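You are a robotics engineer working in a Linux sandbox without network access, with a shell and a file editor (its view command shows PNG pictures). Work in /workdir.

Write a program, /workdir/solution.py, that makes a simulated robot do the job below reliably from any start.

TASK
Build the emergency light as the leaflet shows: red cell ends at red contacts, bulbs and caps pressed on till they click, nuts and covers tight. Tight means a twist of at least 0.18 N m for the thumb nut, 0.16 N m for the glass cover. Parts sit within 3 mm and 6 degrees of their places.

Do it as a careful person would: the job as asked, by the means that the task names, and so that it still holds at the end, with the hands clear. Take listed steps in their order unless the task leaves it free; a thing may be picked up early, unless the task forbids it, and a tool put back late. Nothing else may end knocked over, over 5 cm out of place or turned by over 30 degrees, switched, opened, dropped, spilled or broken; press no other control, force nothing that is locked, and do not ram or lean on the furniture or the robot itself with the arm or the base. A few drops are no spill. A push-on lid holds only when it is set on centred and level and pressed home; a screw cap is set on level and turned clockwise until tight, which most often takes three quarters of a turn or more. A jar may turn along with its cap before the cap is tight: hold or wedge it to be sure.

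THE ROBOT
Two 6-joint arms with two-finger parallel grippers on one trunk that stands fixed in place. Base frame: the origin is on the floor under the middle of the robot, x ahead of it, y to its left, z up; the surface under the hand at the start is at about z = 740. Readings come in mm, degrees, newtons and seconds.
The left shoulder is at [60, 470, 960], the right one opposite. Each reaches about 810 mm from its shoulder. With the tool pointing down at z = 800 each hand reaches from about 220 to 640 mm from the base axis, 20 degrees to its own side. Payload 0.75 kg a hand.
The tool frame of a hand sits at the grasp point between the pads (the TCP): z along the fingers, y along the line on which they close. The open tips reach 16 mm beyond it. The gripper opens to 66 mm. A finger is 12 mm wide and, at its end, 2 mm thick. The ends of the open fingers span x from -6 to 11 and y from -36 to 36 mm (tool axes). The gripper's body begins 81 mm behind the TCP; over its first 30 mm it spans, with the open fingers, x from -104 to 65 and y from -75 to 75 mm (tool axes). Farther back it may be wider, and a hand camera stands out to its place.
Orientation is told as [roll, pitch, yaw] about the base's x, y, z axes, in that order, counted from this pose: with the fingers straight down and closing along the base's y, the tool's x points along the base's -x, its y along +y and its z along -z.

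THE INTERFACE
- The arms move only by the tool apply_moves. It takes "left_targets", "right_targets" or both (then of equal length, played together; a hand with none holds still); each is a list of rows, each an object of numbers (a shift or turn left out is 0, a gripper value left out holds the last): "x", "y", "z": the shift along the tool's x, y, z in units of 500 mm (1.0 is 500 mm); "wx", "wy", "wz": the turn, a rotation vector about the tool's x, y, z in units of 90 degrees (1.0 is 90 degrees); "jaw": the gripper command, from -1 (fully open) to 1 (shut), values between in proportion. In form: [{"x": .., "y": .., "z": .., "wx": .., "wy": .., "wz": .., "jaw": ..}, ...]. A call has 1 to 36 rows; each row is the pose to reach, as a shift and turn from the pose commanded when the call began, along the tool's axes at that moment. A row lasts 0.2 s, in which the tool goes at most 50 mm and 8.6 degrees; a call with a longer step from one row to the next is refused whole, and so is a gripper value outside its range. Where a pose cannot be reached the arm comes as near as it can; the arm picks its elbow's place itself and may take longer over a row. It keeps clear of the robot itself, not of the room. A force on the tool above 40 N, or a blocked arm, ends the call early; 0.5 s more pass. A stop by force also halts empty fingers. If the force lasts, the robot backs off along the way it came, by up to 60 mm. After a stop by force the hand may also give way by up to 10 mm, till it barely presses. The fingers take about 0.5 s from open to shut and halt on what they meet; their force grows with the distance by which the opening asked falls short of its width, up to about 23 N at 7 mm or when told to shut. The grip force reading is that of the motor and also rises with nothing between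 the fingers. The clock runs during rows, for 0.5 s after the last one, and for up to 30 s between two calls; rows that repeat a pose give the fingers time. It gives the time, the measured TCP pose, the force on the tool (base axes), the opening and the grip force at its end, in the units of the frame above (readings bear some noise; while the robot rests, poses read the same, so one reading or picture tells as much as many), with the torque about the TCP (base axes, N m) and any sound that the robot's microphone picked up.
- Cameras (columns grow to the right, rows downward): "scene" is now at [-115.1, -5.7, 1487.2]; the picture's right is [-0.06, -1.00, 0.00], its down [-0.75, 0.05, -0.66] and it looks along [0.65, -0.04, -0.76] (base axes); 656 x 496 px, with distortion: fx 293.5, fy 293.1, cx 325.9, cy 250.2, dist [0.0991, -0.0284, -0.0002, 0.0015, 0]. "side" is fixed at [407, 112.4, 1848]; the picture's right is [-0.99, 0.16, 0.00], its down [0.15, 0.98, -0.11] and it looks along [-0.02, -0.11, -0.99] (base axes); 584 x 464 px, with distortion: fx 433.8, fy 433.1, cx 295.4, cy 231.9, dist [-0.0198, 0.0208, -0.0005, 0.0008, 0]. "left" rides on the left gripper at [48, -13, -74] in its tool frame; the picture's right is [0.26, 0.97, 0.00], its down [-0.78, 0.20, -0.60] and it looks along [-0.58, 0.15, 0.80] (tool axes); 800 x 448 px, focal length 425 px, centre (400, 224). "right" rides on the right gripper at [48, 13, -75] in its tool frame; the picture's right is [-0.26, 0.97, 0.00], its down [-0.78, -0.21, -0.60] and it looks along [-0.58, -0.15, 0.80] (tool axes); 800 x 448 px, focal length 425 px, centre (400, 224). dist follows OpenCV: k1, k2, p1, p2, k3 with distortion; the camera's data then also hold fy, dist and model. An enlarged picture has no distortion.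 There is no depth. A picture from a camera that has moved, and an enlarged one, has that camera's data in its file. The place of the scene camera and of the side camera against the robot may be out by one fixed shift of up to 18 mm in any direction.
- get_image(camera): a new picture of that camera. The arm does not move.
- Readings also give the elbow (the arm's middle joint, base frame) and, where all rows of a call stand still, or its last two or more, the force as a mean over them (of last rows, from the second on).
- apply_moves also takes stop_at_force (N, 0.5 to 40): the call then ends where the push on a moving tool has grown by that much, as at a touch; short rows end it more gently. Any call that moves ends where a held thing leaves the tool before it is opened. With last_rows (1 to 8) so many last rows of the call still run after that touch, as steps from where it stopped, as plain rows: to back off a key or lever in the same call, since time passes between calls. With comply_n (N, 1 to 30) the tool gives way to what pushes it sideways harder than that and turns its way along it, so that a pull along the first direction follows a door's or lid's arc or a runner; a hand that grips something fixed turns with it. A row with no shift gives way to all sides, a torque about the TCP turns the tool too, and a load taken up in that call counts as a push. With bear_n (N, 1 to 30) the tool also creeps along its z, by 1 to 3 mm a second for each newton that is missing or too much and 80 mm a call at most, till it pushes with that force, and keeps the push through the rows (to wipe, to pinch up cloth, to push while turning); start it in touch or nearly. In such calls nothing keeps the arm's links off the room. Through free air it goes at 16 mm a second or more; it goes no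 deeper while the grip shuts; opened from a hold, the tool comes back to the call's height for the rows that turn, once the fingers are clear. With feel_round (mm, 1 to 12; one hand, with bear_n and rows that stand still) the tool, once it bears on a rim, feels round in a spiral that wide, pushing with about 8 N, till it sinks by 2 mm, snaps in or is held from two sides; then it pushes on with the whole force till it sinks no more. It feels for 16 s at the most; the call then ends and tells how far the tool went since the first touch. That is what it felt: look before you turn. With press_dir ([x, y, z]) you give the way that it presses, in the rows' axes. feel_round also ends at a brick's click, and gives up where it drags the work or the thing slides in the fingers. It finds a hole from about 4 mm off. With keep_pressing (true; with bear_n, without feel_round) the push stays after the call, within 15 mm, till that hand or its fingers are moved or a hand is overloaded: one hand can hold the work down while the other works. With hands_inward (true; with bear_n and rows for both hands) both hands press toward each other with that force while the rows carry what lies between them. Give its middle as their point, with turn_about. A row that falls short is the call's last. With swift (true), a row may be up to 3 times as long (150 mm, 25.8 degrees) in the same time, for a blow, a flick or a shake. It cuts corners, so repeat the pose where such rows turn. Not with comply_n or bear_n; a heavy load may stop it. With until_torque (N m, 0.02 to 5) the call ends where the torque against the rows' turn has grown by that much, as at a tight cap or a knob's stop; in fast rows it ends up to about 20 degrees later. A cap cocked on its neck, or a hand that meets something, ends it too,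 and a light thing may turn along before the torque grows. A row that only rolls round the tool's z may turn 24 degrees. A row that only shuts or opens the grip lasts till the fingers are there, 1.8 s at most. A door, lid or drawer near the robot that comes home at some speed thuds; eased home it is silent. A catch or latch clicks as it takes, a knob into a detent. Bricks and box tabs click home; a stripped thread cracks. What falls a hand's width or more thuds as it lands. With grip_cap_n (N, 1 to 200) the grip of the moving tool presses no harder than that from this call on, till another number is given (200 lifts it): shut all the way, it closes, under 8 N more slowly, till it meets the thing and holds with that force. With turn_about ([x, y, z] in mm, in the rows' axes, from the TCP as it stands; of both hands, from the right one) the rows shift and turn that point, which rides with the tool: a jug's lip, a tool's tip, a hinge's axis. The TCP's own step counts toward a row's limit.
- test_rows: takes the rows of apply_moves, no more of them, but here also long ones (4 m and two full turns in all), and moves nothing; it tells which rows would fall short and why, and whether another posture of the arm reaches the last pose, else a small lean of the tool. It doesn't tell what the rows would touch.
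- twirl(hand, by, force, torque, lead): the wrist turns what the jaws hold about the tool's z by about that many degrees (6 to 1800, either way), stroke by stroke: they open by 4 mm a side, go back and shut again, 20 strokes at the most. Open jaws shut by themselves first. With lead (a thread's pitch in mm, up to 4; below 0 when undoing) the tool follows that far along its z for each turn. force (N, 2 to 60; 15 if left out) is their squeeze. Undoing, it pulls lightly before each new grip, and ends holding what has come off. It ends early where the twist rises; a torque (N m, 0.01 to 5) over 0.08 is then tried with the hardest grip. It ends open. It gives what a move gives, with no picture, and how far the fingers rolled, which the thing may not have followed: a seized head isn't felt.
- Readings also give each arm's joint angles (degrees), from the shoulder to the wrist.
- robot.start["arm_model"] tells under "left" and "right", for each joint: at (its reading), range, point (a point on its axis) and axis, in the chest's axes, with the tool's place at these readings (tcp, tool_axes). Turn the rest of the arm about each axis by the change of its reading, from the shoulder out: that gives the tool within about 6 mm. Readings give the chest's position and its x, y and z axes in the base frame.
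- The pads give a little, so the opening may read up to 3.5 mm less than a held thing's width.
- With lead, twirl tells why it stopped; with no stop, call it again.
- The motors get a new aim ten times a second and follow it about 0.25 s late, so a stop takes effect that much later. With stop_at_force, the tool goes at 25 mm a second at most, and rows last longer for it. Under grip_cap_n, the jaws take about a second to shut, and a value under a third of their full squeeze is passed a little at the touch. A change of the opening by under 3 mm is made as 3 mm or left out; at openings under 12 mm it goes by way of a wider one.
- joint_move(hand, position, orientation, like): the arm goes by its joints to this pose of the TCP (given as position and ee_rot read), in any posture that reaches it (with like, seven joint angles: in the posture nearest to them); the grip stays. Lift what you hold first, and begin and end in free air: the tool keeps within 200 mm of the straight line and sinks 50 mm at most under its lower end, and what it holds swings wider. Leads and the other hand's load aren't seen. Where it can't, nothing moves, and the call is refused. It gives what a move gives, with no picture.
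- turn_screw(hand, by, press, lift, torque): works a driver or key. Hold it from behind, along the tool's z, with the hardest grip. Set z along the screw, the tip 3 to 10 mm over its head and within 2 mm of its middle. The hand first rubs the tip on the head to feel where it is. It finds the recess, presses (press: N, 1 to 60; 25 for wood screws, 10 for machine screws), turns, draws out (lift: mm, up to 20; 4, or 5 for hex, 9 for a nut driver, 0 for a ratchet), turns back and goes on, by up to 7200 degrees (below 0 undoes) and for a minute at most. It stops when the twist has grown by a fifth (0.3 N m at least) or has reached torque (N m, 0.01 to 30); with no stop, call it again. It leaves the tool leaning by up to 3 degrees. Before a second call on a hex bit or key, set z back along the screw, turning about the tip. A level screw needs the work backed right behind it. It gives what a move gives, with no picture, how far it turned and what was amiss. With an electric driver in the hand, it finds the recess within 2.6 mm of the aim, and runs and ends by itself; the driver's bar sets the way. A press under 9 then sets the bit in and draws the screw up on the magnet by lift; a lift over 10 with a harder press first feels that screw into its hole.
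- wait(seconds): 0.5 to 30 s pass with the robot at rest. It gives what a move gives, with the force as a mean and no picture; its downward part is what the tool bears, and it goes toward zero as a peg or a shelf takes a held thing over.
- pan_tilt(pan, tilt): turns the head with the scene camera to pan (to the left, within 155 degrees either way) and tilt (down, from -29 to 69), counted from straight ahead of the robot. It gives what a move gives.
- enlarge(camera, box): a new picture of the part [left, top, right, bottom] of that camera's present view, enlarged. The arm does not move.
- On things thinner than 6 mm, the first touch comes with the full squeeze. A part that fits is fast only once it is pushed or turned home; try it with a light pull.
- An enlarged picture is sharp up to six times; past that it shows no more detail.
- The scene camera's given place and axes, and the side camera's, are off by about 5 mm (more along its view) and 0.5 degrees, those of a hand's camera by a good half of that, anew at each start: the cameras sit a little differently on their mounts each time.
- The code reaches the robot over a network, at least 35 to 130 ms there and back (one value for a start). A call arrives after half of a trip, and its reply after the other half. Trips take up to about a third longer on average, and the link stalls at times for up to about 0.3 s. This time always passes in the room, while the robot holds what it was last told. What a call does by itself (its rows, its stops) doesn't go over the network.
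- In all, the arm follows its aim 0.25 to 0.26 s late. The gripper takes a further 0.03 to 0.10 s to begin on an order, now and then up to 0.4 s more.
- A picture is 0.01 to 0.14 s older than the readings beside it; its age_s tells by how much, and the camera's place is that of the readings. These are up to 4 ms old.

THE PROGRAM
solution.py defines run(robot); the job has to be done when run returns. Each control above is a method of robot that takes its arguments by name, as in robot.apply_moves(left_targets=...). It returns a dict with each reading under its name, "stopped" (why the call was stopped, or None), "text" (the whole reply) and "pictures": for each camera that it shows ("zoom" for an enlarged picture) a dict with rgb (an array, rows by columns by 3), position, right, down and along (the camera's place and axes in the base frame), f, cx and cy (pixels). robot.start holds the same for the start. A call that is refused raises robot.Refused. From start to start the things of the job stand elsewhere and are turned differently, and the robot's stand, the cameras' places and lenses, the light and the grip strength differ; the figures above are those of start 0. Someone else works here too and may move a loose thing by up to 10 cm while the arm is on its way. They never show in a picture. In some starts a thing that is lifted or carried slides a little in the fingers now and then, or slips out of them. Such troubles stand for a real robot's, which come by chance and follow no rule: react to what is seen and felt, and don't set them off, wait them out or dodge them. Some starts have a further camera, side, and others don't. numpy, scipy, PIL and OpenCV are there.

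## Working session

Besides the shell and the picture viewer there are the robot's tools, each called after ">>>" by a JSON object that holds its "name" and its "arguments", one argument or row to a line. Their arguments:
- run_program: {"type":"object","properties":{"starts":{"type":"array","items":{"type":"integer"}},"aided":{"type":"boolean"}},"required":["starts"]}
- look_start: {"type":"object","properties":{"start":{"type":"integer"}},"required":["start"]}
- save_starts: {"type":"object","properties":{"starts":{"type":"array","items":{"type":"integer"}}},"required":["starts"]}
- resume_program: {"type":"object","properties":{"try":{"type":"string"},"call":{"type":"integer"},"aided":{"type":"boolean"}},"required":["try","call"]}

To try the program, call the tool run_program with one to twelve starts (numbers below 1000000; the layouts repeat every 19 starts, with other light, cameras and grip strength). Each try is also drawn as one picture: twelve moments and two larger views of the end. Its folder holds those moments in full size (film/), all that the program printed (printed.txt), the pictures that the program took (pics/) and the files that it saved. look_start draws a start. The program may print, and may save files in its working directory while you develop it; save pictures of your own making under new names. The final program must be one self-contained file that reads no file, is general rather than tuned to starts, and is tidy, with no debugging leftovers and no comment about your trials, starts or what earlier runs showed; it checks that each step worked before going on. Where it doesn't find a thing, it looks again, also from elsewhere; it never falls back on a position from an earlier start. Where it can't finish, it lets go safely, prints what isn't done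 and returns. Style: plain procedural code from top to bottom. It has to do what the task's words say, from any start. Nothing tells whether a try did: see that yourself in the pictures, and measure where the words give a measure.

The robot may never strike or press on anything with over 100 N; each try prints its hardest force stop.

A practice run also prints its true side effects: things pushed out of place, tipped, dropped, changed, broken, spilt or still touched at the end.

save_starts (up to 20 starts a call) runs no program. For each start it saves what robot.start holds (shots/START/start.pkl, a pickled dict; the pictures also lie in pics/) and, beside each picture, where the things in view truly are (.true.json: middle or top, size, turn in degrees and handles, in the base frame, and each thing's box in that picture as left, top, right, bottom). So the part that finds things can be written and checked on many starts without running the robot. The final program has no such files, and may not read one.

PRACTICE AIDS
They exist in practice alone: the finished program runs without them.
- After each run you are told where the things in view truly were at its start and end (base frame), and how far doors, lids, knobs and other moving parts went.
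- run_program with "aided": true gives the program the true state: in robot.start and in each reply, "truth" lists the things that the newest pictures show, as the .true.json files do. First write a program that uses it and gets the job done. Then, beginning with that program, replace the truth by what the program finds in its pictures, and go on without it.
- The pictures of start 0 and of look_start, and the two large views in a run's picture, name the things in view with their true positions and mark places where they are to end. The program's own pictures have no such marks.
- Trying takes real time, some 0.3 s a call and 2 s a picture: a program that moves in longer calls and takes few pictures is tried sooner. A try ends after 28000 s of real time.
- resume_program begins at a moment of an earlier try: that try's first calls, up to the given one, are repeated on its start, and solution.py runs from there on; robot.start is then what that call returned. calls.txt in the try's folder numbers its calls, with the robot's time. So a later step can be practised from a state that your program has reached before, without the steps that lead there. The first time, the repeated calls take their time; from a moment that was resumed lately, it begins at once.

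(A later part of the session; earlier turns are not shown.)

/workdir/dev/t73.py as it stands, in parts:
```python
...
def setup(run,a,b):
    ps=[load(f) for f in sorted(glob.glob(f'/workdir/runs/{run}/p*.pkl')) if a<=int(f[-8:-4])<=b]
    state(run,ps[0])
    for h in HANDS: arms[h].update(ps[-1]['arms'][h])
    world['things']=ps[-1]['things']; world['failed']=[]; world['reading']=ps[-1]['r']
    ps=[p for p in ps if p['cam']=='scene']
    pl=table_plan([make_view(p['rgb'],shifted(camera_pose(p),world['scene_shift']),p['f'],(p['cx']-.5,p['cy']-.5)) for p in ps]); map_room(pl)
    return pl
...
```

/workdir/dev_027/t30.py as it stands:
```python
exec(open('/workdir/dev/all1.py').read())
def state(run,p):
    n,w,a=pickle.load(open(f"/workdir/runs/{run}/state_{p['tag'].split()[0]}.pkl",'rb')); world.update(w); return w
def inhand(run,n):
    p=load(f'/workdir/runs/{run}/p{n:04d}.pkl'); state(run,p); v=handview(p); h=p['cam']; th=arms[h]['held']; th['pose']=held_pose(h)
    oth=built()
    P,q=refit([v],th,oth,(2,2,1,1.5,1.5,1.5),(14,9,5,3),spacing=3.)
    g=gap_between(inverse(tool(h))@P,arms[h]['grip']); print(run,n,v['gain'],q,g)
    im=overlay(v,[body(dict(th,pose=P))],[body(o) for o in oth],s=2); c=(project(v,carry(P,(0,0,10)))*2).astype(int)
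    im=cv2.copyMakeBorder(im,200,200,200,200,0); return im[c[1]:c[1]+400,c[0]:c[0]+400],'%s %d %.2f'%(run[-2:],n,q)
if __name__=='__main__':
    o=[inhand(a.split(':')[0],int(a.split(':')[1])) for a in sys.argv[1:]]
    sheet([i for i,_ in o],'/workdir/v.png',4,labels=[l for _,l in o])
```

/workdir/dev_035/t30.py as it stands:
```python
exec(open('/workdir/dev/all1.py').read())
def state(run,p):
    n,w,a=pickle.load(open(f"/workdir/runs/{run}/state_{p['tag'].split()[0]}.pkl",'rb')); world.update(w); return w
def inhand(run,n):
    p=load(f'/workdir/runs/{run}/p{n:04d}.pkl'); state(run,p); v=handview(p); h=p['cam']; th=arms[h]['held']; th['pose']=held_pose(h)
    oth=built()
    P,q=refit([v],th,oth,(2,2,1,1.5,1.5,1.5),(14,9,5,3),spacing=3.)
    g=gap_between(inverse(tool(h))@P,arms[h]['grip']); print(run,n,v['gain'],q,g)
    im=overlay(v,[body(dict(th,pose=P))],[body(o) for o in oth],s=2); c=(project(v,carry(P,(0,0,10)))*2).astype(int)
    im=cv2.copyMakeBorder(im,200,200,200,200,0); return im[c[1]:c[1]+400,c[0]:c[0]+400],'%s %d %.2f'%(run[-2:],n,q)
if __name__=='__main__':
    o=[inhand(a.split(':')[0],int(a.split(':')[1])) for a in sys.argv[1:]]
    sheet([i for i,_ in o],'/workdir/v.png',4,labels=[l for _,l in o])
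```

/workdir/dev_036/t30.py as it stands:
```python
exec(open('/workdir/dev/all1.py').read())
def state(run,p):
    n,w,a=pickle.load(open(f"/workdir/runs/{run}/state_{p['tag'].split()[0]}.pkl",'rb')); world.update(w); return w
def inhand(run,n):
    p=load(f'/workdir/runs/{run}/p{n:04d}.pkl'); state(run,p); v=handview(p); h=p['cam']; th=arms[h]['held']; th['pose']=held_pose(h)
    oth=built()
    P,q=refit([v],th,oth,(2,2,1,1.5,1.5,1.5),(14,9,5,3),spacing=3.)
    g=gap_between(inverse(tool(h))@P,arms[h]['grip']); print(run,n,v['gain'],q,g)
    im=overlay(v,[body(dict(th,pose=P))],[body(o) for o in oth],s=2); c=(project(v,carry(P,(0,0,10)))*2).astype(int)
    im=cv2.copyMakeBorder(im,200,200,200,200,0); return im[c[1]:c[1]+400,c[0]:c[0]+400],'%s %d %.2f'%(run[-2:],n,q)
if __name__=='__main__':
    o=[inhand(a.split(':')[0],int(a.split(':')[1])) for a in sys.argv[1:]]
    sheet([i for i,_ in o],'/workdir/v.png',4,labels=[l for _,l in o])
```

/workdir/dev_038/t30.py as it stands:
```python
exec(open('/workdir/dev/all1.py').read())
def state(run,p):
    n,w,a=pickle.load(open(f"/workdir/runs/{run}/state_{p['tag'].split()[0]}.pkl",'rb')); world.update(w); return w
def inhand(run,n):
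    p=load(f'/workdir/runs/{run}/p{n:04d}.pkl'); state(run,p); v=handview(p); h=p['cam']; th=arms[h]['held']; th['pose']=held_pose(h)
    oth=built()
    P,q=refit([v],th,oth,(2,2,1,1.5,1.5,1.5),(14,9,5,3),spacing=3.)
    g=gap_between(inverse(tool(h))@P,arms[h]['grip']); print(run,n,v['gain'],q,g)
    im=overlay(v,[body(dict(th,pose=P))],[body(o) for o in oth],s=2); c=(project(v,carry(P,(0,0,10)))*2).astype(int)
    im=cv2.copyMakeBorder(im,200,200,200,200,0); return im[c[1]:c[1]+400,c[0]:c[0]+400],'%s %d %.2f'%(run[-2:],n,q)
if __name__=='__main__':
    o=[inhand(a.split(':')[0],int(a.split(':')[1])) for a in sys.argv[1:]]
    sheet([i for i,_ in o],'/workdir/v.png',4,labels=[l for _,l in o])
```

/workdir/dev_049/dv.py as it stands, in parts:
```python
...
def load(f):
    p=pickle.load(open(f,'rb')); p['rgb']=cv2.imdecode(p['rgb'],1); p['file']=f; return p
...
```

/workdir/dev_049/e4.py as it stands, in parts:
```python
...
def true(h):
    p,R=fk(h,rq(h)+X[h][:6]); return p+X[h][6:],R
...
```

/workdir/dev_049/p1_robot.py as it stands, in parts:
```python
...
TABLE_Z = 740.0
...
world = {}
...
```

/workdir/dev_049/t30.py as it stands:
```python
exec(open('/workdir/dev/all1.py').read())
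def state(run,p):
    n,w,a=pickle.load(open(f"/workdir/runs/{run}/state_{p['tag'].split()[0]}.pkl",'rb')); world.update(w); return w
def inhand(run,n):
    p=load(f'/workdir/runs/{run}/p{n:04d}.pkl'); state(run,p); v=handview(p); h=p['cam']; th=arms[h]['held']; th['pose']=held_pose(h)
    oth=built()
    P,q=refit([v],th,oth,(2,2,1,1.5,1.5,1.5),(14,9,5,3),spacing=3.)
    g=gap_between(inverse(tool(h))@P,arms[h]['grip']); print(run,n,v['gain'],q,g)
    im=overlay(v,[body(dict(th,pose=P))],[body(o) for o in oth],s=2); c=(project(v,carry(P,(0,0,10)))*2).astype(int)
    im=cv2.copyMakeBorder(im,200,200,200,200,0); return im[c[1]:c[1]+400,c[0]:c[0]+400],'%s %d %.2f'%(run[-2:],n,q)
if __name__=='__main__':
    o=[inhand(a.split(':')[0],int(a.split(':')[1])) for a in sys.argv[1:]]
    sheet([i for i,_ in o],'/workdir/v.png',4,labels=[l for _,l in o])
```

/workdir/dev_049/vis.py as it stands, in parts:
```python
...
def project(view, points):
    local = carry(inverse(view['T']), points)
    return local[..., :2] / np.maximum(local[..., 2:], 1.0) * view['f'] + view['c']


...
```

```bash
cd /workdir; cat dev/p4*.py
```

```text
# ---------------------------------------------------------------- finding things

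PLATFORM_X, PLATFORM_Z, STAND_Z = 172.0, 833.0, 12.0


def plan_view(views, low, high):
    """The views of one camera as one picture that looks straight down, with a pixel for each millimetre of the table."""
    eye = views[0]['T'][:3, 3]
    T, f = frame(np.diag([1.0, -1.0, -1.0]), eye), eye[2] - TABLE_Z
    nearest = max(low[0], eye[0] + (PLATFORM_X + 3 - eye[0]) * f / max(eye[2] - PLATFORM_Z, 1) if eye[0] < PLATFORM_X else PLATFORM_X)
    x, y = np.meshgrid(np.arange(int(min(nearest, high[0] - 40)), int(high[0])), np.arange(int(high[1]), int(low[1]), -1))
    ground = np.stack([x, y, np.full(x.shape, TABLE_Z)], -1)
    rgb, seen = np.zeros(x.shape + (3,), np.uint8), np.zeros(x.shape, bool)
    gain = np.median([view['gain'] for view in views], 0)
    for view in views:
        clear = np.ones(view['rgb'].shape[:2], np.uint8)
        for hull in view['blind']:
            cv2.fillConvexPoly(clear, hull.astype(np.int32), 0)
        pixels = project(view, ground).astype(np.float32)
        inside = cv2.remap(cv2.erode(clear, np.ones((9, 9)), borderValue=0), pixels, None, cv2.INTER_NEAREST) > 0
        rgb[inside & ~seen] = sample(cv2.blur(view['rgb'], (2, 2) if view['f'] > 1.8 * f else (1, 1)), pixels)[inside & ~seen]
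        seen |= inside
    plan = make_view(rgb, T, f, (eye[0] - x[0, 0], y[0, 0] - eye[1]), gain=gain)
    return dict(plan, seen=seen, rough=True)


def likeness(plan, materials):
    """From 0 to 1 for each pixel: how much it looks like one of the materials."""
    best = 0
    for tint in plan['tints'][list(materials)].reshape(-1, 3):
        off = cv2.transform((plan['tint'] - tint) ** 2, np.float32([[1 / 0.4 ** 2, 1 / 0.22 ** 2, 1 / 0.22 ** 2]]))
        best = np.maximum(best, 1 / (1 + off * off / 4))
    return best * plan['seen']


def bare_table(plan):
    """The pixels that show the table top, in light or in shade."""
    off = plan['tint'] - plan['tints'][TABLE, 0]
    return plan['seen'] & (off[..., 0] > -0.75) & (off[..., 0] < 0.35) & (np.abs(off[..., 1]) < 0.2) & (np.abs(off[..., 2]) < 0.15)


def table_top(plan):
    """The pixels within the table's edges, as far as they show."""
    bare = cv2.morphologyEx(bare_table(plan).astype(np.uint8), cv2.MORPH_OPEN, np.ones((21, 21)), borderValue=0)
    return cv2.fillConvexPoly(np.zeros_like(bare), cv2.convexHull(cv2.findNonZero(bare)), 1) > 0 if bare.any() else bare > 0


def body(thing, rough=False):
    kind = KINDS[thing['kind']]
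    return kind['rough' if rough else 'solids'], thing['pose'] @ kind['model']


def reach_of(thing):
    return float(np.hypot(*KINDS[thing['kind']]['half'])) if KINDS[thing['kind']]['fold'] else KINDS[thing['kind']]['half'][0]


def neighbours(thing, things):
    """The shapes of the things that are near enough to hide this one or to lie behind it."""
    return [body(other) for other in things if other is not thing
            and np.linalg.norm(other['pose'][:2, 3] - thing['pose'][:2, 3]) < reach_of(other) + reach_of(thing) + 45]


def refit(views, thing, things, spread, reaches, **options):
    """Fits a thing to the views; gives its pose and the share of its edges that were found."""
    T, quality, _ = fit(views, *body(thing, 'rough' in views[0]), neighbours(thing, things), spread, reaches, **options)
    return T @ inverse(KINDS[thing['kind']]['model']), quality


def covered(plan, things):
    """The pixels that the things take up."""
    mask = np.zeros(plan['seen'].shape, np.uint8)
    for thing in things:
        (a, b), height = KINDS[thing['kind']]['half'], KINDS[thing['kind']]['height']
        hulls = [[(x, y, z) for x in (-a, a) for y in (-b, b) for z in (0, height)]]
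        if a > 100:
            hulls = [[(x, y, z) for x in (-c, c) for y in (-d, d) for z in (0, height)] for c, d in ((115, 60), (142, 12))]
        elif not KINDS[thing['kind']]['fold']:
            hulls = [[(a * np.cos(t), a * np.sin(t), z) for t in np.arange(0, 6.3, 0.5) for z in (0, height)]]
        for hull in hulls:
            cv2.fillConvexPoly(mask, cv2.convexHull(project(plan, carry(thing['pose'], hull)).round().astype(np.int32)), 1)
    return mask > 0


def detect(plan, name, known, foot=None):
    """Candidates of one kind in a plan view, best first: patches of its colours whose edges fit its shape."""
    kind = KINDS[name]
    narrow, wide, large = min(kind['half']), max(kind['half']), max(kind['half']) > 100
    bare = bare_table(plan)
    own = likeness(plan, kind['keys']) * (table_top(plan) & ~bare) * (cv2.dilate(covered(plan, known).astype(np.uint8), np.ones((3, 3))) == 0)
    spot = min(0.55 * narrow + 0.15 * wide, 35)
    density, surround = (cv2.GaussianBlur(own.astype(np.float32), (0, 0), width, borderType=cv2.BORDER_CONSTANT) for width in (spot, min(2.5 * spot, 80)))
    table = cv2.blur(bare.astype(np.float32), (int(2.6 * wide + 30),) * 2)
    promise = (density - 0.8 * surround) * np.minimum(table + 0.1, 0.6)
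    peaks = (promise >= cv2.dilate(promise, np.ones((int(1.5 * narrow) | 1,) * 2))) & (density > 0.15) & (table > 0.12)
    rows, columns = np.nonzero(peaks)
    order = np.argsort(-promise[peaks])[:3 if large else kind['count'] + 5]
    foot = foot or TABLE_Z + {'front plate': STAND_Z, 'cell': 2}.get(name, 0)
    found = []
    for pixel in np.c_[columns, rows][order]:
        x, y, _ = on_level(plan, pixel, foot + (1.0 if name == 'reflector' else 0.6) * kind['height'])
        guesses = [dict(kind=name, pose=level(x, y, foot, yaw)) for yaw in np.arange(0, kind['fold'] or 1, 10 if large else 15)]
        others = neighbours(guesses[0], known)
        tries = [shift_search(plan, *body(guess, True), others, *((72, 6.0, 140) if large else (12 + 0.25 * wide, 2.0, 70))) for guess in guesses]
        fits = []
        for _, T in sorted(tries, key=lambda t: -t[0])[:4 if large else 3]:
            thing = dict(kind=name, pose=T @ inverse(kind['model']))
            thing['pose'], thing['score'] = refit([plan], thing, known, (30, 30, 30, 0.3, 0.3, 8) if large else (9, 9, 0.5, 0.3, 0.3, 8),
                                                  (10, 7, 5, 3) if large else (4, 3), spacing=4.0 if large else 2.5)
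            fits.append(thing)
        found.append(max(fits, key=lambda thing: thing['score']))
    return sorted(found, key=lambda thing: -thing['score'])


def overlap(thing, other):
    """Whether two things would stand in each other."""
    for a, b in ((thing, other), (other, thing)):
        inside = np.abs(carry(inverse(b['pose']), a['pose'][:3, 3])[:2]) - KINDS[b['kind']]['half']
        if inside.max() < 0.6 * min(KINDS[a['kind']]['half']) and not (min(KINDS[b['kind']]['half']) > 50 and inside[0] > -25):
            return True
    return False


def standing(thing):
    """A candidate's score, less a share for each time that a hand has looked for it there in vain."""
    return thing['score'] - 0.2 * sum(miss['kind'] == thing['kind'] and overlap(miss, thing) for miss in world['misses'])


def recognise(plan, names, known):
    """The things of these kinds that a plan view shows besides the known ones: the surest are taken first."""
    found = []
    for group in [['front plate'], ['housing'], ['glass cover', 'cell', 'bulb', 'mains terminal', 'surge module'],
                  ['charger module', 'thumb nut', 'green cap', 'red cap', 'reflector']]:
        wanted = [name for name in group if name in names and sum(thing['kind'] == name for thing in known) < KINDS[name]['count']]
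        candidates = [thing for name in wanted for thing in detect(plan, name, known + found)]
        for thing in sorted(candidates, key=standing, reverse=True):
            room = KINDS[thing['kind']]['count'] - sum(other['kind'] == thing['kind'] for other in known + found)
            if room > 0 and standing(thing) > 0.5 and not any(overlap(thing, other) for other in known + found):
                found.append(thing)
    return found


def scene_views():
    """Enlarged pictures of the scene camera that together cover the table."""
    camera = world['scene']
    corners = carry(inverse(camera_pose(camera)), [(x, y, TABLE_Z) for x in (175, 500, 830) for y in (-620, 0, 720)])
    lens = np.array([[camera['f'], 0, camera['cx']], [0, camera['f'], camera['cy']], [0, 0, 1]])
    pixels = cv2.projectPoints(corners, np.zeros(3), np.zeros(3), lens, np.array(camera.get('dist', np.zeros(5))))[0][:, 0]
    size = np.array(camera['rgb'].shape[1::-1])
    low, high = np.maximum(pixels.min(0), 0), np.minimum(pixels.max(0), size)
    tiles = np.ceil((high - low) / (0.72 * camera['f'])).astype(int)
    views = []
    for tile in np.ndindex(*tiles):
        corner = low + (high - low) * tile / tiles
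        area = np.r_[np.maximum(corner - 3, 0), np.minimum(corner + (high - low) / tiles + 3, size)]
        picture = ask('enlarge', camera='scene', box=area.tolist())['pictures']['zoom']
        views.append(make_view(picture['rgb'], shifted(camera_pose(picture), world['scene_shift']), picture['f'], (picture['cx'] - 0.5, picture['cy'] - 0.5)))
    return views


def hand_view(hand):
    picture = ask('get_image', camera=hand)['pictures'][hand]
    view = make_view(picture['rgb'], tool(hand) @ camera_mount(hand), picture['f'], (picture['cx'] - 0.5, picture['cy'] - 0.5))
    view['blind'] = finger_outlines(view, tool(hand), opening(hand))
    return view
```

```bash
cd /workdir; export OMP_NUM_THREADS=1; cat > dev/t83.py <<'EOF'
exec(open('/workdir/dev/t73.py').read().split("if __name__")[0])
run,a,b=sys.argv[1],int(sys.argv[2]),int(sys.argv[3])
pl=setup(run,a,b)
im=pl['rgb'].copy()
for t in world['things']:
    c=project(pl,t['pose'][:3,3]).astype(int); cv2.circle(im,tuple(int(v) for v in c),2,(255,0,255),-1)
im=np.ascontiguousarray(np.rot90(im))
cv2.imwrite('/workdir/v.png',cv2.resize(im,None,fx=1.3,fy=1.3)[:,:,::-1])
print(pl['rgb'].shape, project(pl,np.array([400,0,TABLE_Z])))
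EOF
python dev/t83.py 050_start79 39 46; sed -n 36,42p runs/050_start79/notes.txt | cut -c1-200
```

```text
42 t122 sight right 1 0.93 [-0.6 -0.2 -0.3 0.1 -0.5 -0.2]
43 t129 misfits [2.6 1.9 1.9 3.5 2.0 1.1 1.6 1.6 1.4 2.1 1.5 1.0 3.0 2.1 1.8 1.2 1.6 2.8 1.1 1.1 1.2 1.5 1.8 0.7 0.8 1.3 1.5 1.2 1.1 0.9 0.8 1.5 1.2 1.0 1.7] ([0.8 0.1 -0.3 -1.9 2.6 3.1 1.3 -0.6 1.1 0
46 t129 survey work 0.97
46 t129 survey ((froate [267.0 -38.0] 0.91) (glaver [522.0 -293.0] 0.97) (glaver [488.0 -464.0] 0.96) (mainal [518.0 18.0] 0.95) (bululb [362.0 -236.0] 0.94) (bululb [437.0 -269.0] 0.94) (celell [209.
46 t129 CHECKPOINT cell
46 t129 ===== cell left shift 1.56 8.00 [418.4 -50.7] [408.4 29.3] [49.1 34.1 95.8 9.3 41.9 -48.0]
48 t145 work 0.94 [0.1 0.6 0.1 0.1 -0.5 0.2]Traceback (most recent call last):
  File "/workdir/dev/t83.py", line 1, in <module>
    exec(open('/workdir/dev/t73.py').read().split("if __name__")[0])
    ~~~~^^^^^^^^^^^^^^^^^^^^^^^^^^^^^^^^^^^^^^^^^^^^^^^^^^^^^^^^^^^^
  File "<string>", line 1
    exec(open('/workdir/dev/t30.py').read().split("
                                                  ^
SyntaxError: unterminated string literal (detected at line 1)
```

View /workdir/v.png

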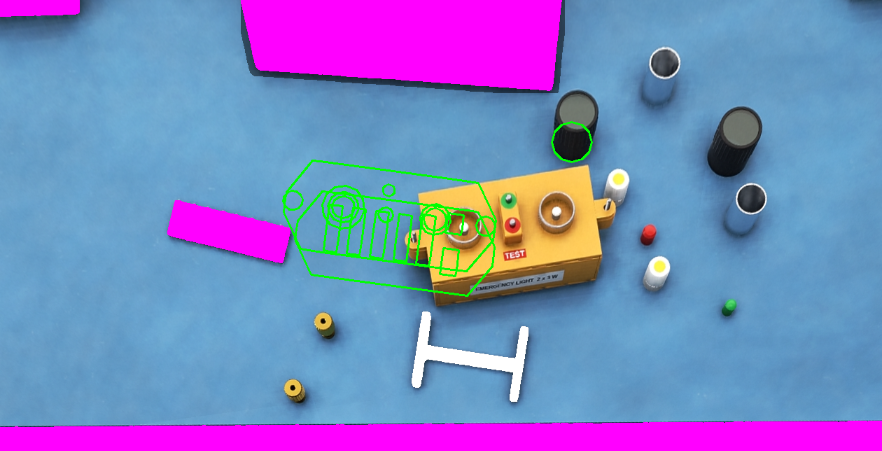

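```bash
cd /workdir; export OMP_NUM_THREADS=1; sed -i '1s/.*/exec(open("\/workdir\/dev\/t73.py").read().rsplit("\\nif __name__",1)[0])/' dev/t83.py; python dev/t83.py 050_start79 39 46
```

```text
Traceback (most recent call last):
  File "/workdir/dev/t83.py", line 3, in <module>
    pl=setup(run,a,b)
  File "<string>", line 5, in setup
  File "<string>", line 3, in state
IndexError: list index out of range
```

View /workdir/v.png

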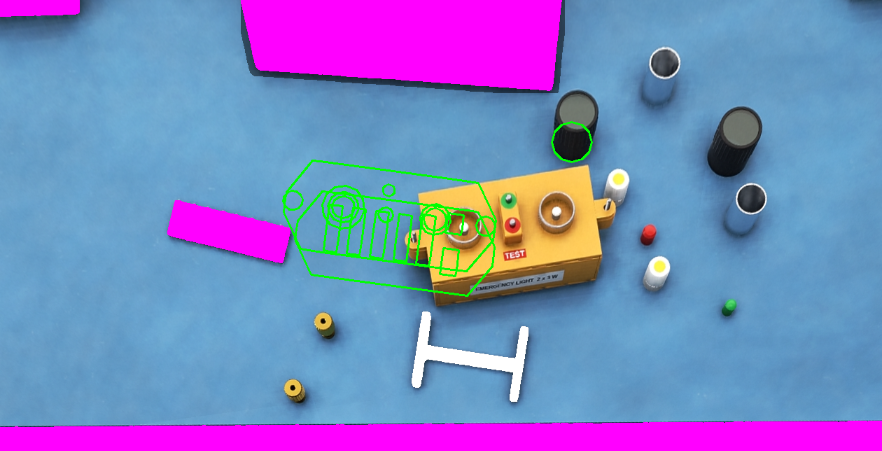

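```bash
cd /workdir; export OMP_NUM_THREADS=1; python dev/t83.py 050_start79 296 302
```

```text
(1260, 640, 3) [180. 700.]
```

View /workdir/v.png

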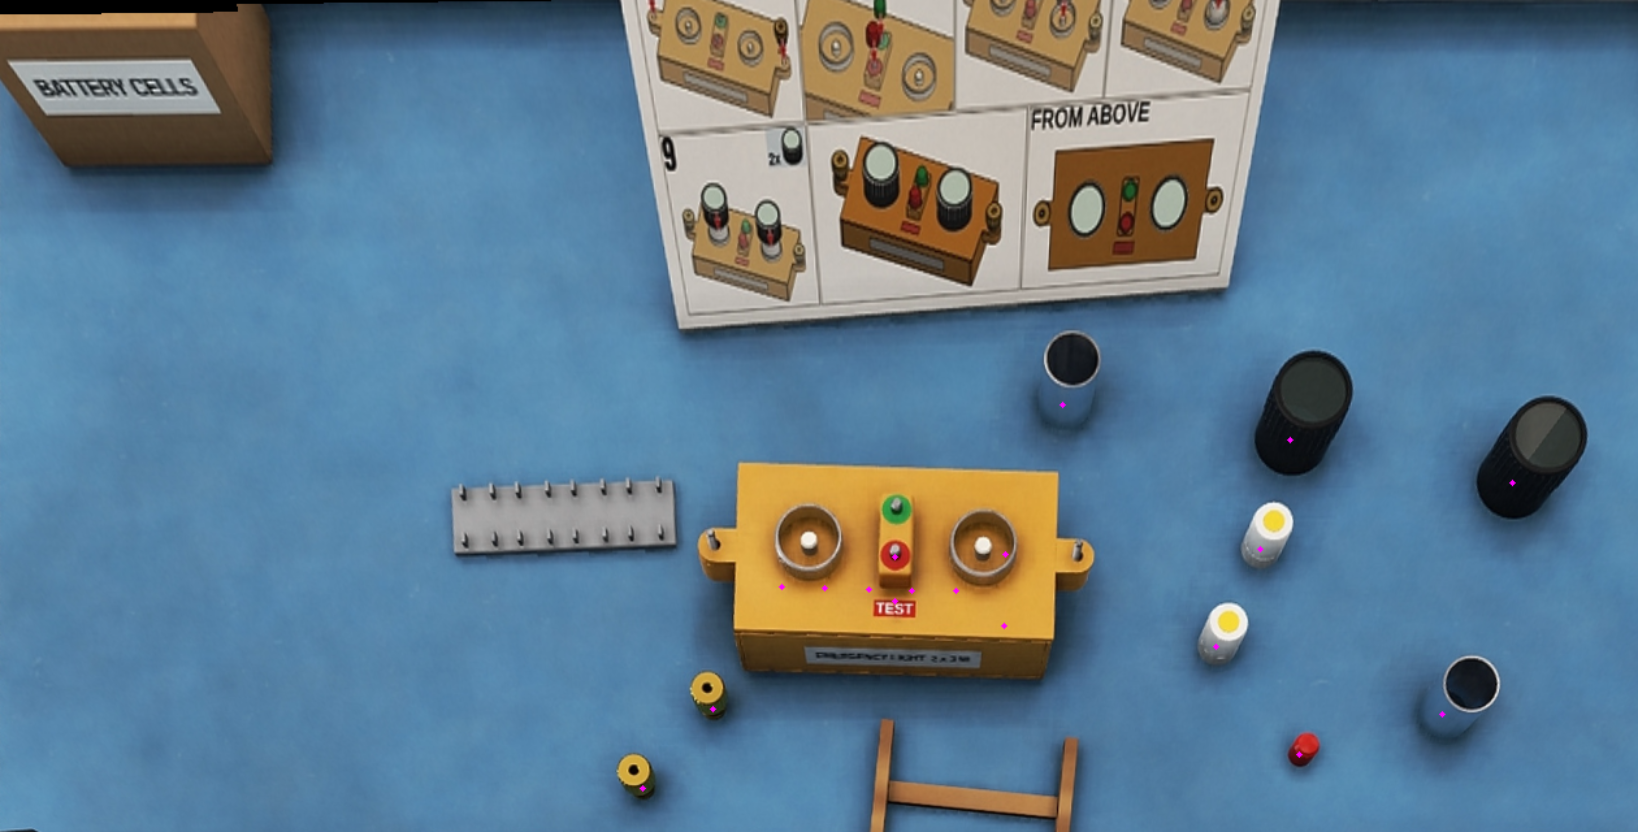

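>>> {"name": "save_starts", "arguments": {
  "starts": [79]
}}

```text
shots/79: start.pkl, pics/000_scene.true.json, pics/000_right.true.json, pics/000_left.true.json, pics/000_side.true.json
```

```bash
cd /workdir; python - <<'EOF'
import json,glob
for f in sorted(glob.glob('shots/79/pics/*.true.json')):
    d=json.load(open(f)); print(f)
    L=d if isinstance(d,list) else d.get('things',d)
    for t in L:
        print('  ',t.get('name'),t.get('middle') or t.get('top'))
EOF
grep -h "grecap" runs/*_start{3,22,41,60}/notes.txt 2>/dev/null | grep -o "grecap \[[^]]*\] [0-9.]*" | sort | uniq -c | head; ls runs | grep "start\(3\|22\|41\|60\)$"
```

```text
shots/79/pics/000_left.true.json
   emergency light housing None
   battery cell None
   battery cell None
   battery cell None
   battery cell None
   charger module None
   mains terminal None
   surge module None
   front plate None
   spot reflector None
   spot reflector None
   thumb nut None
   spot bulb None
   glass cover None
   thumb nut None
   spot bulb None
shots/79/pics/000_right.true.json
   emergency light housing None
   battery cell None
   battery cell None
   battery cell None
   battery cell None
   charger module None
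   mains terminal None
   surge module None
   front plate None
   spot reflector None
   spot reflector None
   thumb nut None
   spot bulb None
   glass cover None
   thumb nut None
   spot bulb None
shots/79/pics/000_scene.true.json
   emergency light housing None
   battery cell None
   battery cell None
   battery cell None
   battery cell None
   charger module None
   mains terminal None
   surge module None
   front plate None
   spot reflector None
   spot reflector None
   thumb nut None
   spot bulb None
   glass cover None
   thumb nut None
   spot bulb None
shots/79/pics/000_side.true.json
   emergency light housing None
   battery cell None
   battery cell None
   battery cell None
   battery cell None
   charger module None
   mains terminal None
   surge module None
   front plate None
   spot reflector None
   spot reflector None
   thumb nut None
   spot bulb None
   glass cover None
   thumb nut None
   spot bulb None
014_start60
034_start22
036_start41
037_start41
038_start41
```

View /workdir/shots/79/pics/000_side.png

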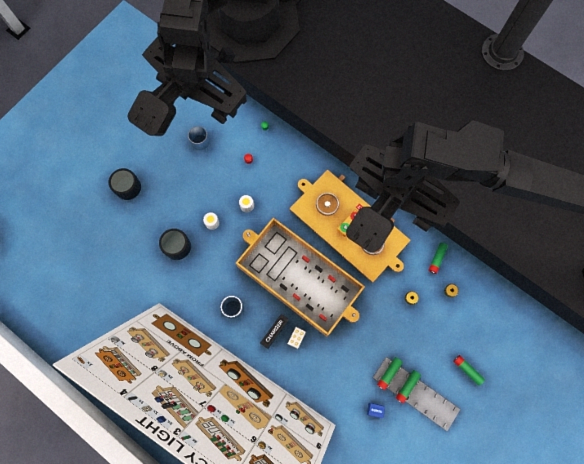

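```bash
cd /workdir; cat dev/p8*.py
```

```text
# ---------------------------------------------------------------- taking and placing

# Heights of a thing's foot over its seat: where it is clear of all, where it meets its guides, and where it comes to rest.
HEIGHTS = {'cell': (48, 15.6, 0), 'surge module': (48, 4, 0), 'mains terminal': (48, 4, 0), 'charger module': (48, 4, 0),
           'front plate': (35, 16, 0), 'thumb nut': (35, 12, 6), 'green cap': (30, 6, 1), 'red cap': (30, 6, 1),
           'bulb': (40, 7, 1.5), 'reflector': (42, 10, 0), 'glass cover': (50, 10, 5)}
TIGHT = {'thumb nut': 0.18, 'glass cover': 0.16}
# How far a thing may seem to lie beside or above its seat, and how much of its edges has to show there.
LEEWAY = {'cell': (4, 4, 0.8), 'front plate': (15, 5.5, 0.6), 'reflector': (2.5, 2, 0.65)}
# Ways in which a thing may have moved in the fingers: millimetres across the camera's view, and degrees of swing.
SLIPS = [(across, 0) for across in (0, -3.5, 3.5, -7, 7)] + [(across, swing) for swing in (9, -9, 18, -18, 27, -27) for across in (0, -4, 4)]


def locate(view, thing, doubt, rise):
    """Fits a thing that stands so many millimetres beside and above its noted place, at most; gives its pose and the share of edges found."""
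    kind, others = KINDS[thing['kind']], neighbours(thing, world['things'])
    sightline = thing['pose'][:3, 3] + 0.7 * kind['height'] * UP - view['T'][:3, 3]
    reach = doubt * view['f'] / np.linalg.norm(sightline)
    yaws = (0,) if not kind['fold'] else (-7, 0, 7, 180) if thing['kind'] == 'cell' else (-4, 0, 4)
    tries = [shift_search(view, kind['solids'], T @ kind['model'], others, reach, reach / 16) for T in turned(thing['pose'], yaws)]
    guess, fits = max(tries, key=lambda found: found[0])[1], []
    for depth in (0, -0.5, 0.5, -1, 1):
        start = shifted(guess, depth * rise * sightline / np.linalg.norm(sightline))
        T, quality, _ = fit([dict(view, plain=0.6)], kind['solids'], start, others, (8, 8, 0.4 * rise, 0.5, 0.5, 8), (12, 8, 5, 3))
        fits.append((T @ inverse(kind['model']), quality))
    return max(fits, key=lambda found: found[1] - 0.18 * abs(found[0][2, 3] - thing['pose'][2, 3]) / rise)


def held_pose(hand):
    return tool(hand) @ arms[hand]['grip']


def holding(hand):
    """The opening of the fingers tells whether the thing is still between them."""
    return -5 < opening(hand) - arms[hand]['plan']['width'] < 3


def check_hold(hand):
    if not holding(hand):
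        raise Trouble(f"the {hand} hand has no proper hold of the {arms[hand]['held']['kind']}")


def grain(view):
    """The directions of the edges in a view, whichever of their sides is the brighter."""
    smooth = cv2.GaussianBlur(view['tint'], (0, 0), 1.2)
    dx, dy = (cv2.Sobel(smooth, cv2.CV_32F, *order, scale=0.125) for order in ((1, 0), (0, 1)))
    return np.stack([(dx * dx - dy * dy).sum(2), (2 * dx * dy).sum(2)], -1) / ((dx * dx + dy * dy).sum(2, keepdims=True) + 0.001)


def imprint(view, thing):
    """The grain of a held thing alone, without a border of 12 pixels."""
    solids, T = body(thing)
    own, fingers = np.zeros((2,) + view['rgb'].shape[:2], np.uint8)
    cv2.fillConvexPoly(own, cv2.convexHull(project(view, carry(T, outline(solids, (0, 0, 0), 5)[0])).astype(np.int32)), 1)
    for hull in view['blind']:
        cv2.fillConvexPoly(fingers, hull.astype(np.int32), 1)
    return (grain(view) * (cv2.dilate(own, np.ones((7, 7))) > cv2.dilate(fingers, np.ones((9, 9))))[..., None])[12:-12, 12:-12]


def resemblance(view, earlier):
    """How well a view repeats an earlier imprint, and how many pixels from where it was."""
    if earlier is None:
        return 0.0, 0
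    match = cv2.matchTemplate(grain(view), earlier, cv2.TM_CCORR) / max(np.sum(earlier ** 2), 50)
    return match.max(), np.abs(np.array(np.unravel_index(match.argmax(), match.shape)) - 12).max()


def check_grip(hand, view):
    """Fits the held thing to a view of the hand's camera, and notes how it sits in the fingers; it may have slid or swung in them.

    Gives the share of its edges that were found.
    """
    check_hold(hand)
    arm, thing, fits = arms[hand], arms[hand]['held'], []
    thing['pose'], model = held_pose(hand), KINDS[thing['kind']]['model']
    likeness, offset = resemblance(view, arm['imprint'])
    if likeness > 0.7 and offset < 2:
        return likeness
    near = dict(view, T=camera_mount(hand), plain=0.6)
    others = [(solids, inverse(tool(hand)) @ T) for solids, T in neighbours(thing, world['things'])]
    spread, reaches = ((3, 2, 3, 3, 5, 3), (30, 20, 12, 8, 5, 3)) if reach_of(thing) > 100 else ((3, 1.5, 3, 1.5, 2.5, 1.5), (12, 8, 5, 3))
    narrow = likeness > 0.7 or thing['kind'].endswith('cap') and overlap(thing, support())
    for across, swing in SLIPS[:1] if narrow else SLIPS:
        for depth in (0,) if narrow else (0, -4, 4, 8):
            moved = frame(turn(y=swing), PAD + turn(y=-30) @ (across, 0, depth)) @ frame(p=-PAD)
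            T, quality, _ = fit([near], body(thing)[0], moved @ arm['grip'] @ model, others, spread, reaches, spacing=3.0)
            change = gap_between(frame(p=-PAD) @ T @ inverse(arm['grip'] @ model) @ frame(p=PAD), np.eye(4))
            fits.append((quality - 0.02 * np.linalg.norm(change[:3]) - 0.004 * np.linalg.norm(change[3:]), quality, T @ inverse(model)))
        score, quality, grip = max(fits, key=lambda found: found[0])
        if score > 0.78 - 0.003 * len(fits):
            break
    note('in hand', quality, gap_between(grip, arm['grip']), opening(hand), len(fits), likeness, offset)
    if quality > 0.55:
        arm['grip'] = grip
    thing['pose'] = held_pose(hand)
    arm['imprint'] = imprint(view, thing) if quality > 0.65 else None
    return quality


def swing_of(hand):
    """By how many degrees the held thing has turned in the fingers."""
    return np.linalg.norm(turn_of(arms[hand]['grip'][:3, :3] @ arms[hand]['plan']['grip'][:3, :3]))


def check_work(hand, view):
    """Fits the housing, or the plate once it covers the housing, to a hand's view. It may have turned under the hand."""
    base = support()
    prior = levelled(base['pose'], TABLE_Z + base['seat'][2, 3])
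    pose, quality = refit([view], base, world['things'], (6, 6, 2, 0.6, 0.6, 3), (16, 10, 6, 3), prior=prior)
    if quality < 0.6:
        pose, quality = max((pose, quality), find_work(view, tool(hand)[:3, 3], range(-20, 21, 4), 50), key=lambda found: found[1])
    note('work', quality, gap_between(pose, base['pose']))
    if quality < 0.45:
        raise Trouble('the housing is not where it was')
    move_work(pose)


def look_at_work(hand):
    """One picture tells both where the housing is and how the thing sits in the fingers."""
    view = hand_view(hand)
    check_grip(hand, view)
    if swing_of(hand) > (7 if arms[hand]['held']['kind'] in PITCH else 20):
        raise Trouble(f"the {arms[hand]['held']['kind']} has turned in the fingers")
    if arms[hand]['held']['kind'] != 'front plate':
        check_work(hand, view)


def rise(hand, height=LIFT):
    slide(hand, within_reach(hand, shifted(tool(hand), height * UP)))


def feel_ground(hand, T, z):
    """Lowers the open fingers past a pose till they stand on the ground; gives by how much it lies above the height z."""
    slide(hand, shifted(T, -8.5 * UP), stride=5, free=False)
    above = carry(tool(hand), finger_skin(opening(hand)))[:, 2].min() - z
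    note('ground', above, np.array(world['reading'][hand + '_wrist_force']))
    relax(hand)
    return above


def take(plan, T):
    """Lowers the open fingers round a thing and closes them on it."""
    hand, thing, name = plan['hand'], plan['thing'], plan['thing']['kind']
    above = shifted(T, (KINDS[name]['height'] - GRIP_HEIGHT[name] + 12) * UP)
    slide(hand, above, plan['gap'])
    settle(hand, above, 2.0, 2)
    if name.endswith('cap') and slant(thing['pose']) < 9:
        T = shifted(T, feel_ground(hand, T, thing['pose'][2, 3]) * UP)
    slide(hand, T)
    if tool(hand)[2, 3] < T[2, 3] + 5:
        settle(hand, T, 1.8, 2)
    miss = gap_between(tool(hand), T)
    if np.linalg.norm(miss[:3]) > 5:
        raise Trouble(f'the fingers do not get round the {name}')
    set_jaws(hand, 0)
    note('closed', opening(hand), plan['width'], miss, world['reading'][hand + '_gripper_force'])
    grip = frame(p=(inverse(tool(hand)) @ T)[:3, 3] * (1, 0, 1)) @ inverse(plan['grip'])
    arms[hand].update(held=thing, grip=grip, plan=plan, imprint=None, origin=levelled(tool(hand) @ grip, thing['pose'][2, 3]))
    check_hold(hand)


def hover(hand, T, name, gap):
    """Brings a hand over the pose that it is to take up, and gives its view."""
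    make_way(hand)
    go(hand, hover_over(T, name), gap)
    return hand_view(hand)


def grasp(plan):
    """Looks at a thing from close by and closes the fingers on it. Gives False if it lies so differently that a new plan is due."""
    thing, name, noted = plan['thing'], plan['thing']['kind'], plan['thing']['pose']
    view = hover(plan['hand'], plan['pick'], name, min(plan['gap'] + 20, 66))
    if 'seat' in thing:
        check_work(plan['hand'], view)
    else:
        raised = thing.get('astray') or name in ('cell', 'front plate', 'glass cover')
        pose, quality = locate(view, thing, 18, 10 if raised and not thing.get('examined') else 4)
        note('hover', name, quality, gap_between(pose, noted))
        if quality < 0.5:
            forget(thing)
            raise Trouble(f'the {name} is not where it was')
        thing['pose'] = levelled(pose)
        if name == 'glass cover' and end_for_end([view], thing):
            return False
    change = gap_between(thing['pose'], noted)
    if np.linalg.norm(change[:2]) > 9 or abs(change[5]) > 15:
        return False
    take(plan, thing['pose'] @ inverse(noted) @ plan['pick'])
    return True


def lift_off(hand):
    """Lifts the held thing; one that lies under the edge of the robot's platform is drawn out first."""
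    arm = arms[hand]
    outward = np.array([overhang(arm['held']), 0, 0])
    if outward.any():
        rise(hand, 10)
        slide(hand, shifted(tool(hand), outward))
        arm['origin'] = shifted(arm['origin'], outward)
    rise(hand)
    askew = check_grip(hand, hand_view(hand)) < 0.4 or swing_of(hand) > (7 if arm['held']['kind'] in PITCH else 12)
    if askew and 'relay' not in arm['plan']:
        raise Trouble(f"the {arm['held']['kind']} has turned in the fingers")


def release(hand):
    """Opens the fingers a little and lifts them off the thing."""
    arm = arms[hand]
    thing, arm['held'] = arm['held'], None
    thing['pose'] = tool(hand) @ arm['grip']
    relax(hand)
    set_jaws(hand, min(max(arm['plan']['width'], opening(hand)) + 7, 66))
    rise(hand, KINDS[thing['kind']]['height'] - GRIP_HEIGHT[thing['kind']] + 30)


def carry_to(hand, pose, **options):
    slide(hand, pose @ inverse(arms[hand]['grip']), **options)


def set_down(hand, pose):
    """Sets the held thing down on the table, or where it came from."""
    thing = arms[hand]['held']
    go(hand, within_reach(hand, shifted(pose, 35 * UP) @ inverse(arms[hand]['grip'])))
    check_grip(hand, hand_view(hand))
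    carry_to(hand, shifted(pose, 7 * UP))
    carry_to(hand, shifted(pose, -1.5 * UP), stride=5, free=False)
    note('down', gap_between(held_pose(hand), pose))
    release(hand)
    thing['pose'] = levelled(thing['pose'], pose[2, 3])


def seated(hand, seat):
    """Whether the held thing is down in its seat. A module, whose height is gauged afterwards, gets more benefit of the doubt with each try."""
    thing = arms[hand]['held']
    miss = gap_between(held_pose(hand), seat_pose(seat, HEIGHTS[thing['kind']][2]))
    return miss[2] < 2.2 + 0.3 * min(thing['tries'], 4) * (thing['kind'] in POCKETS) and np.linalg.norm(miss[:2]) < 5


def press_home(hand, clicks):
    """Presses the held cap or bulb down, harder each time, till there is one more click than so many; tells whether it came."""
    q, start = joints(hand), tool(hand)
    for force in (7, 12, 17, 22)[:4 if arms[hand]['held']['kind'] == 'bulb' else 3]:
        if world['clicks'] == clicks and np.linalg.norm(gap_between(tool(hand), start)[:3]) < 5:
            bear_down(hand, q, arms[hand]['grip'][:3, 3], force)
            note('press', force, gap_between(tool(hand), start)[:3], np.array(world['reading'][hand + '_wrist_force']), world['clicks'] > clicks)
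    return world['clicks'] > clicks


def set_in(hand, seat):
    """Lowers the held thing into its seat. If it stops on an edge, it is lifted and aimed anew, a little farther aside each time.

    A thing that cannot slip off a narrow peg also feels its way.
    """
    thing, name, clicks = arms[hand]['held'], arms[hand]['held']['kind'], world['clicks']
    clear, entry, rest = HEIGHTS[name]
    go(hand, seat_pose(seat, clear) @ inverse(arms[hand]['grip']))
    look_at_work(hand)
    settle(hand, seat_pose(seat, clear - 5) @ inverse(arms[hand]['grip']), 4.0, 1)
    carry_to(hand, seat_pose(seat, entry + 5))
    inward = (SHOULDER[hand] - seat_pose(seat)[:3, 3]) @ seat_pose(seat)[:3, :3] * (1, 1, 0)
    for attempt in range(12):
        look_at_work(hand)
        tries = thing['tries'] = thing.get('tries', -1) + 1
        aside = 0.7 * (tries % 12) ** 0.5 * turn(z=137.5 * (tries - 1))
        aim = shifted(seat, (0.5 * np.eye(3) + aside) @ inward / np.linalg.norm(inward))
        settle(hand, seat_pose(aim, entry + 3) @ inverse(arms[hand]['grip']), 1.7 if attempt == 0 else 1.0, 2)
        before = gap_between(held_pose(hand), seat_pose(seat))
        carry_to(hand, seat_pose(aim, rest - 2.5), stride=5, free=False)
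        note('in', attempt, before, gap_between(held_pose(hand), seat_pose(seat)), np.array(world['reading'][hand + '_wrist_force']))
        if attempt % 3 == 2 and reach_of(thing) > 14 and not seated(hand, seat):
            play(hand, [arms[hand]['aim']] * 3, bear_n=6, feel_round=4, press_dir=(-tool(hand)[2, :3]).tolist())
            note('felt', gap_between(held_pose(hand), seat_pose(seat)))
        if world['clicks'] > clicks and name in CLICKING or seated(hand, seat) and (name not in CLICKING or press_home(hand, clicks)):
            return
        relax(hand)
        carry_to(hand, seat_pose(seat, max(entry, gap_between(held_pose(hand), seat_pose(seat))[2]) + 5))
    raise Trouble(f'the {name} does not go into its place')


def twist(hand):
    """The clockwise torque that the wrist keeps up, from three readings."""
    readings = [world['reading']] + [ask('wait', seconds=0.5) for _ in range(2)]
    return np.mean([reading[hand + '_torque'][2] for reading in readings])


def roll_left(hand):
    return 160 + SIDE[hand] * arms[hand]['aim'][5]


def grip_anew(hand, thing, back):
    """Opens the fingers, rolls them back and closes them again on the axis of a nut or cover."""
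    set_jaws(hand, min(arms[hand]['plan']['width'] + 12, 66))
    roll(hand, -back, 23)
    check_work(hand, hand_view(hand))
    pose = seat_pose(thing['seat'], thing['thread'])
    settle(hand, level(*pose[:3, 3], heading(held_pose(hand))) @ inverse(arms[hand]['grip']), 2.0, 2)
    set_jaws(hand, 0)
    check_hold(hand)


def tighten(hand, wanted):
    """Turns on by small steps till the wrist keeps up that torque; gives the most that it was.

    The fingers may slip over a facet of the grip before they find their best hold on the next one.
    """
    twists = [0.0]
    while twists[-1] < wanted and len(twists) < 13 and roll_left(hand) > 0 and opening(hand) > arms[hand]['plan']['width'] - 2.5:
        roll(hand, 5 if twists[-1] < 0.15 else 3, 5)
        twists.append(twist(hand))
    note('twists', np.array(twists) * 100, opening(hand))
    return max(twists)


def spin(hand, thing):
    """One stroke down the thread, slow near its end. It ends where the twist grows: at the thread's end, or at a jam, which is undone."""
    before, pitch = joints(hand)[5], PITCH[thing['kind']]
    by, step = (roll_left(hand), 18) if thing['thread'] > pitch + 0.5 else (min(roll_left(hand), 210), 6)
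    stiff = roll(hand, by, step, pitch * by / 360, until_torque=0.1)['stopped'] or world['reading'][hand + '_torque'][2] > 0.13
    thing['thread'] = max(thing['thread'] - pitch * abs(joints(hand)[5] - before) / 360, 0)
    note('stroke', joints(hand)[5], thing['thread'], gap_between(held_pose(hand), seat_pose(thing['seat']))[:5], world['reading'][hand + '_torque'][2], bool(stiff))
    check_hold(hand)
    if gap_between(held_pose(hand), seat_pose(thing['seat']))[2] > HEIGHTS[thing['kind']][2] + 4.8:
        del thing['seat']
        raise Trouble(f"the {thing['kind']} has missed its thread")
    thing['snug'] = bool(stiff) and thing['thread'] < 1.8
    if stiff:
        relax(hand)
    if stiff and not thing['snug']:
        back = min(320 - roll_left(hand), 180)
        roll(hand, -back, 18)
        thing['thread'] += pitch * back / 360


def screw_on(hand, thing):
    """Turns the held nut or cover down its thread stroke by stroke, till the wrist's torque shows that it is tight."""
    name = thing['kind']
    relax(hand)
    for stroke in range(int(1.2 * HEIGHTS[name][2] / PITCH[name]) + 10):
        if thing['snug']:
            grip_anew(hand, thing, max(130 - roll_left(hand), 10))
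            most = tighten(hand, TIGHT[name] + 0.1)
            thing.update(fast=most > TIGHT[name] + 0.06, snug=most > 0.13)
            if thing['fast']:
                return
        else:
            if stroke:
                grip_anew(hand, thing, 320 - roll_left(hand))
            spin(hand, thing)
    if not thing['snug']:
        del thing['seat']
    raise Trouble(f'the {name} does not get tight')


def unseat(thing, pose, why):
    """Notes that a thing has missed its seat, so that it is taken up again."""
    del thing['seat']
    thing.update(pose=levelled(pose), astray=True, relayed=False)
    raise Trouble(f"the {thing['kind']} {why}")


def gauge(thing):
    """Sets the fingertips on the top of a thing in its seat; gives by how much the top stands too high."""
    hand, T = plan_touch(thing, 14)
    on_thing = inverse(thing['pose']) @ T
    check_work(hand, hover(hand, T, thing['kind'], 50))
    T = thing['pose'] @ on_thing
    slide(hand, shifted(T, 14 * UP), 14)
    slide(hand, shifted(T, 7 * UP))
    settle(hand, shifted(T, 6 * UP), 1.3, 3)
    slide(hand, shifted(T, -2.5 * UP), stride=4, free=False)
    note('touch', hand, np.degrees(np.arccos(-T[2, 2])), gap_between(tool(hand), T), np.array(world['reading'][hand + '_wrist_force']))
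    height = tool(hand)[2, 3] - T[2, 3]
    rise(hand, 30)
    return height


def check_seat(hand, thing, view):
    """Looks whether a thing sits in its place; if it doesn't, gives the pose in which it seems to lie."""
    if thing is not support():
        check_work(hand, view)
    pose, quality = locate(view, thing, 6, 10)
    miss, (beside, above, share) = gap_between(pose, thing['pose']), LEEWAY[thing['kind']]
    note('seen', thing['kind'], quality, miss)
    thing['sure'] = quality > share and np.linalg.norm(miss[:2]) < beside and miss[2] < above and np.linalg.norm(miss[3:]) < 4
    return pose


def shift_work(plan):
    """Slides the housing over the table."""
    hand = plan['hand']
    if grasp(plan):
        tow(hand, shifted(tool(hand), (plan['goal'] - held_pose(hand))[:3, 3] * (1, 1, 0)))
        note('towed', gap_between(held_pose(hand), plan['goal']))
        release(hand)
        move_work(levelled(support()['pose'], TABLE_Z + support()['seat'][2, 3]))
        check_work(hand, hand_view(hand))
```

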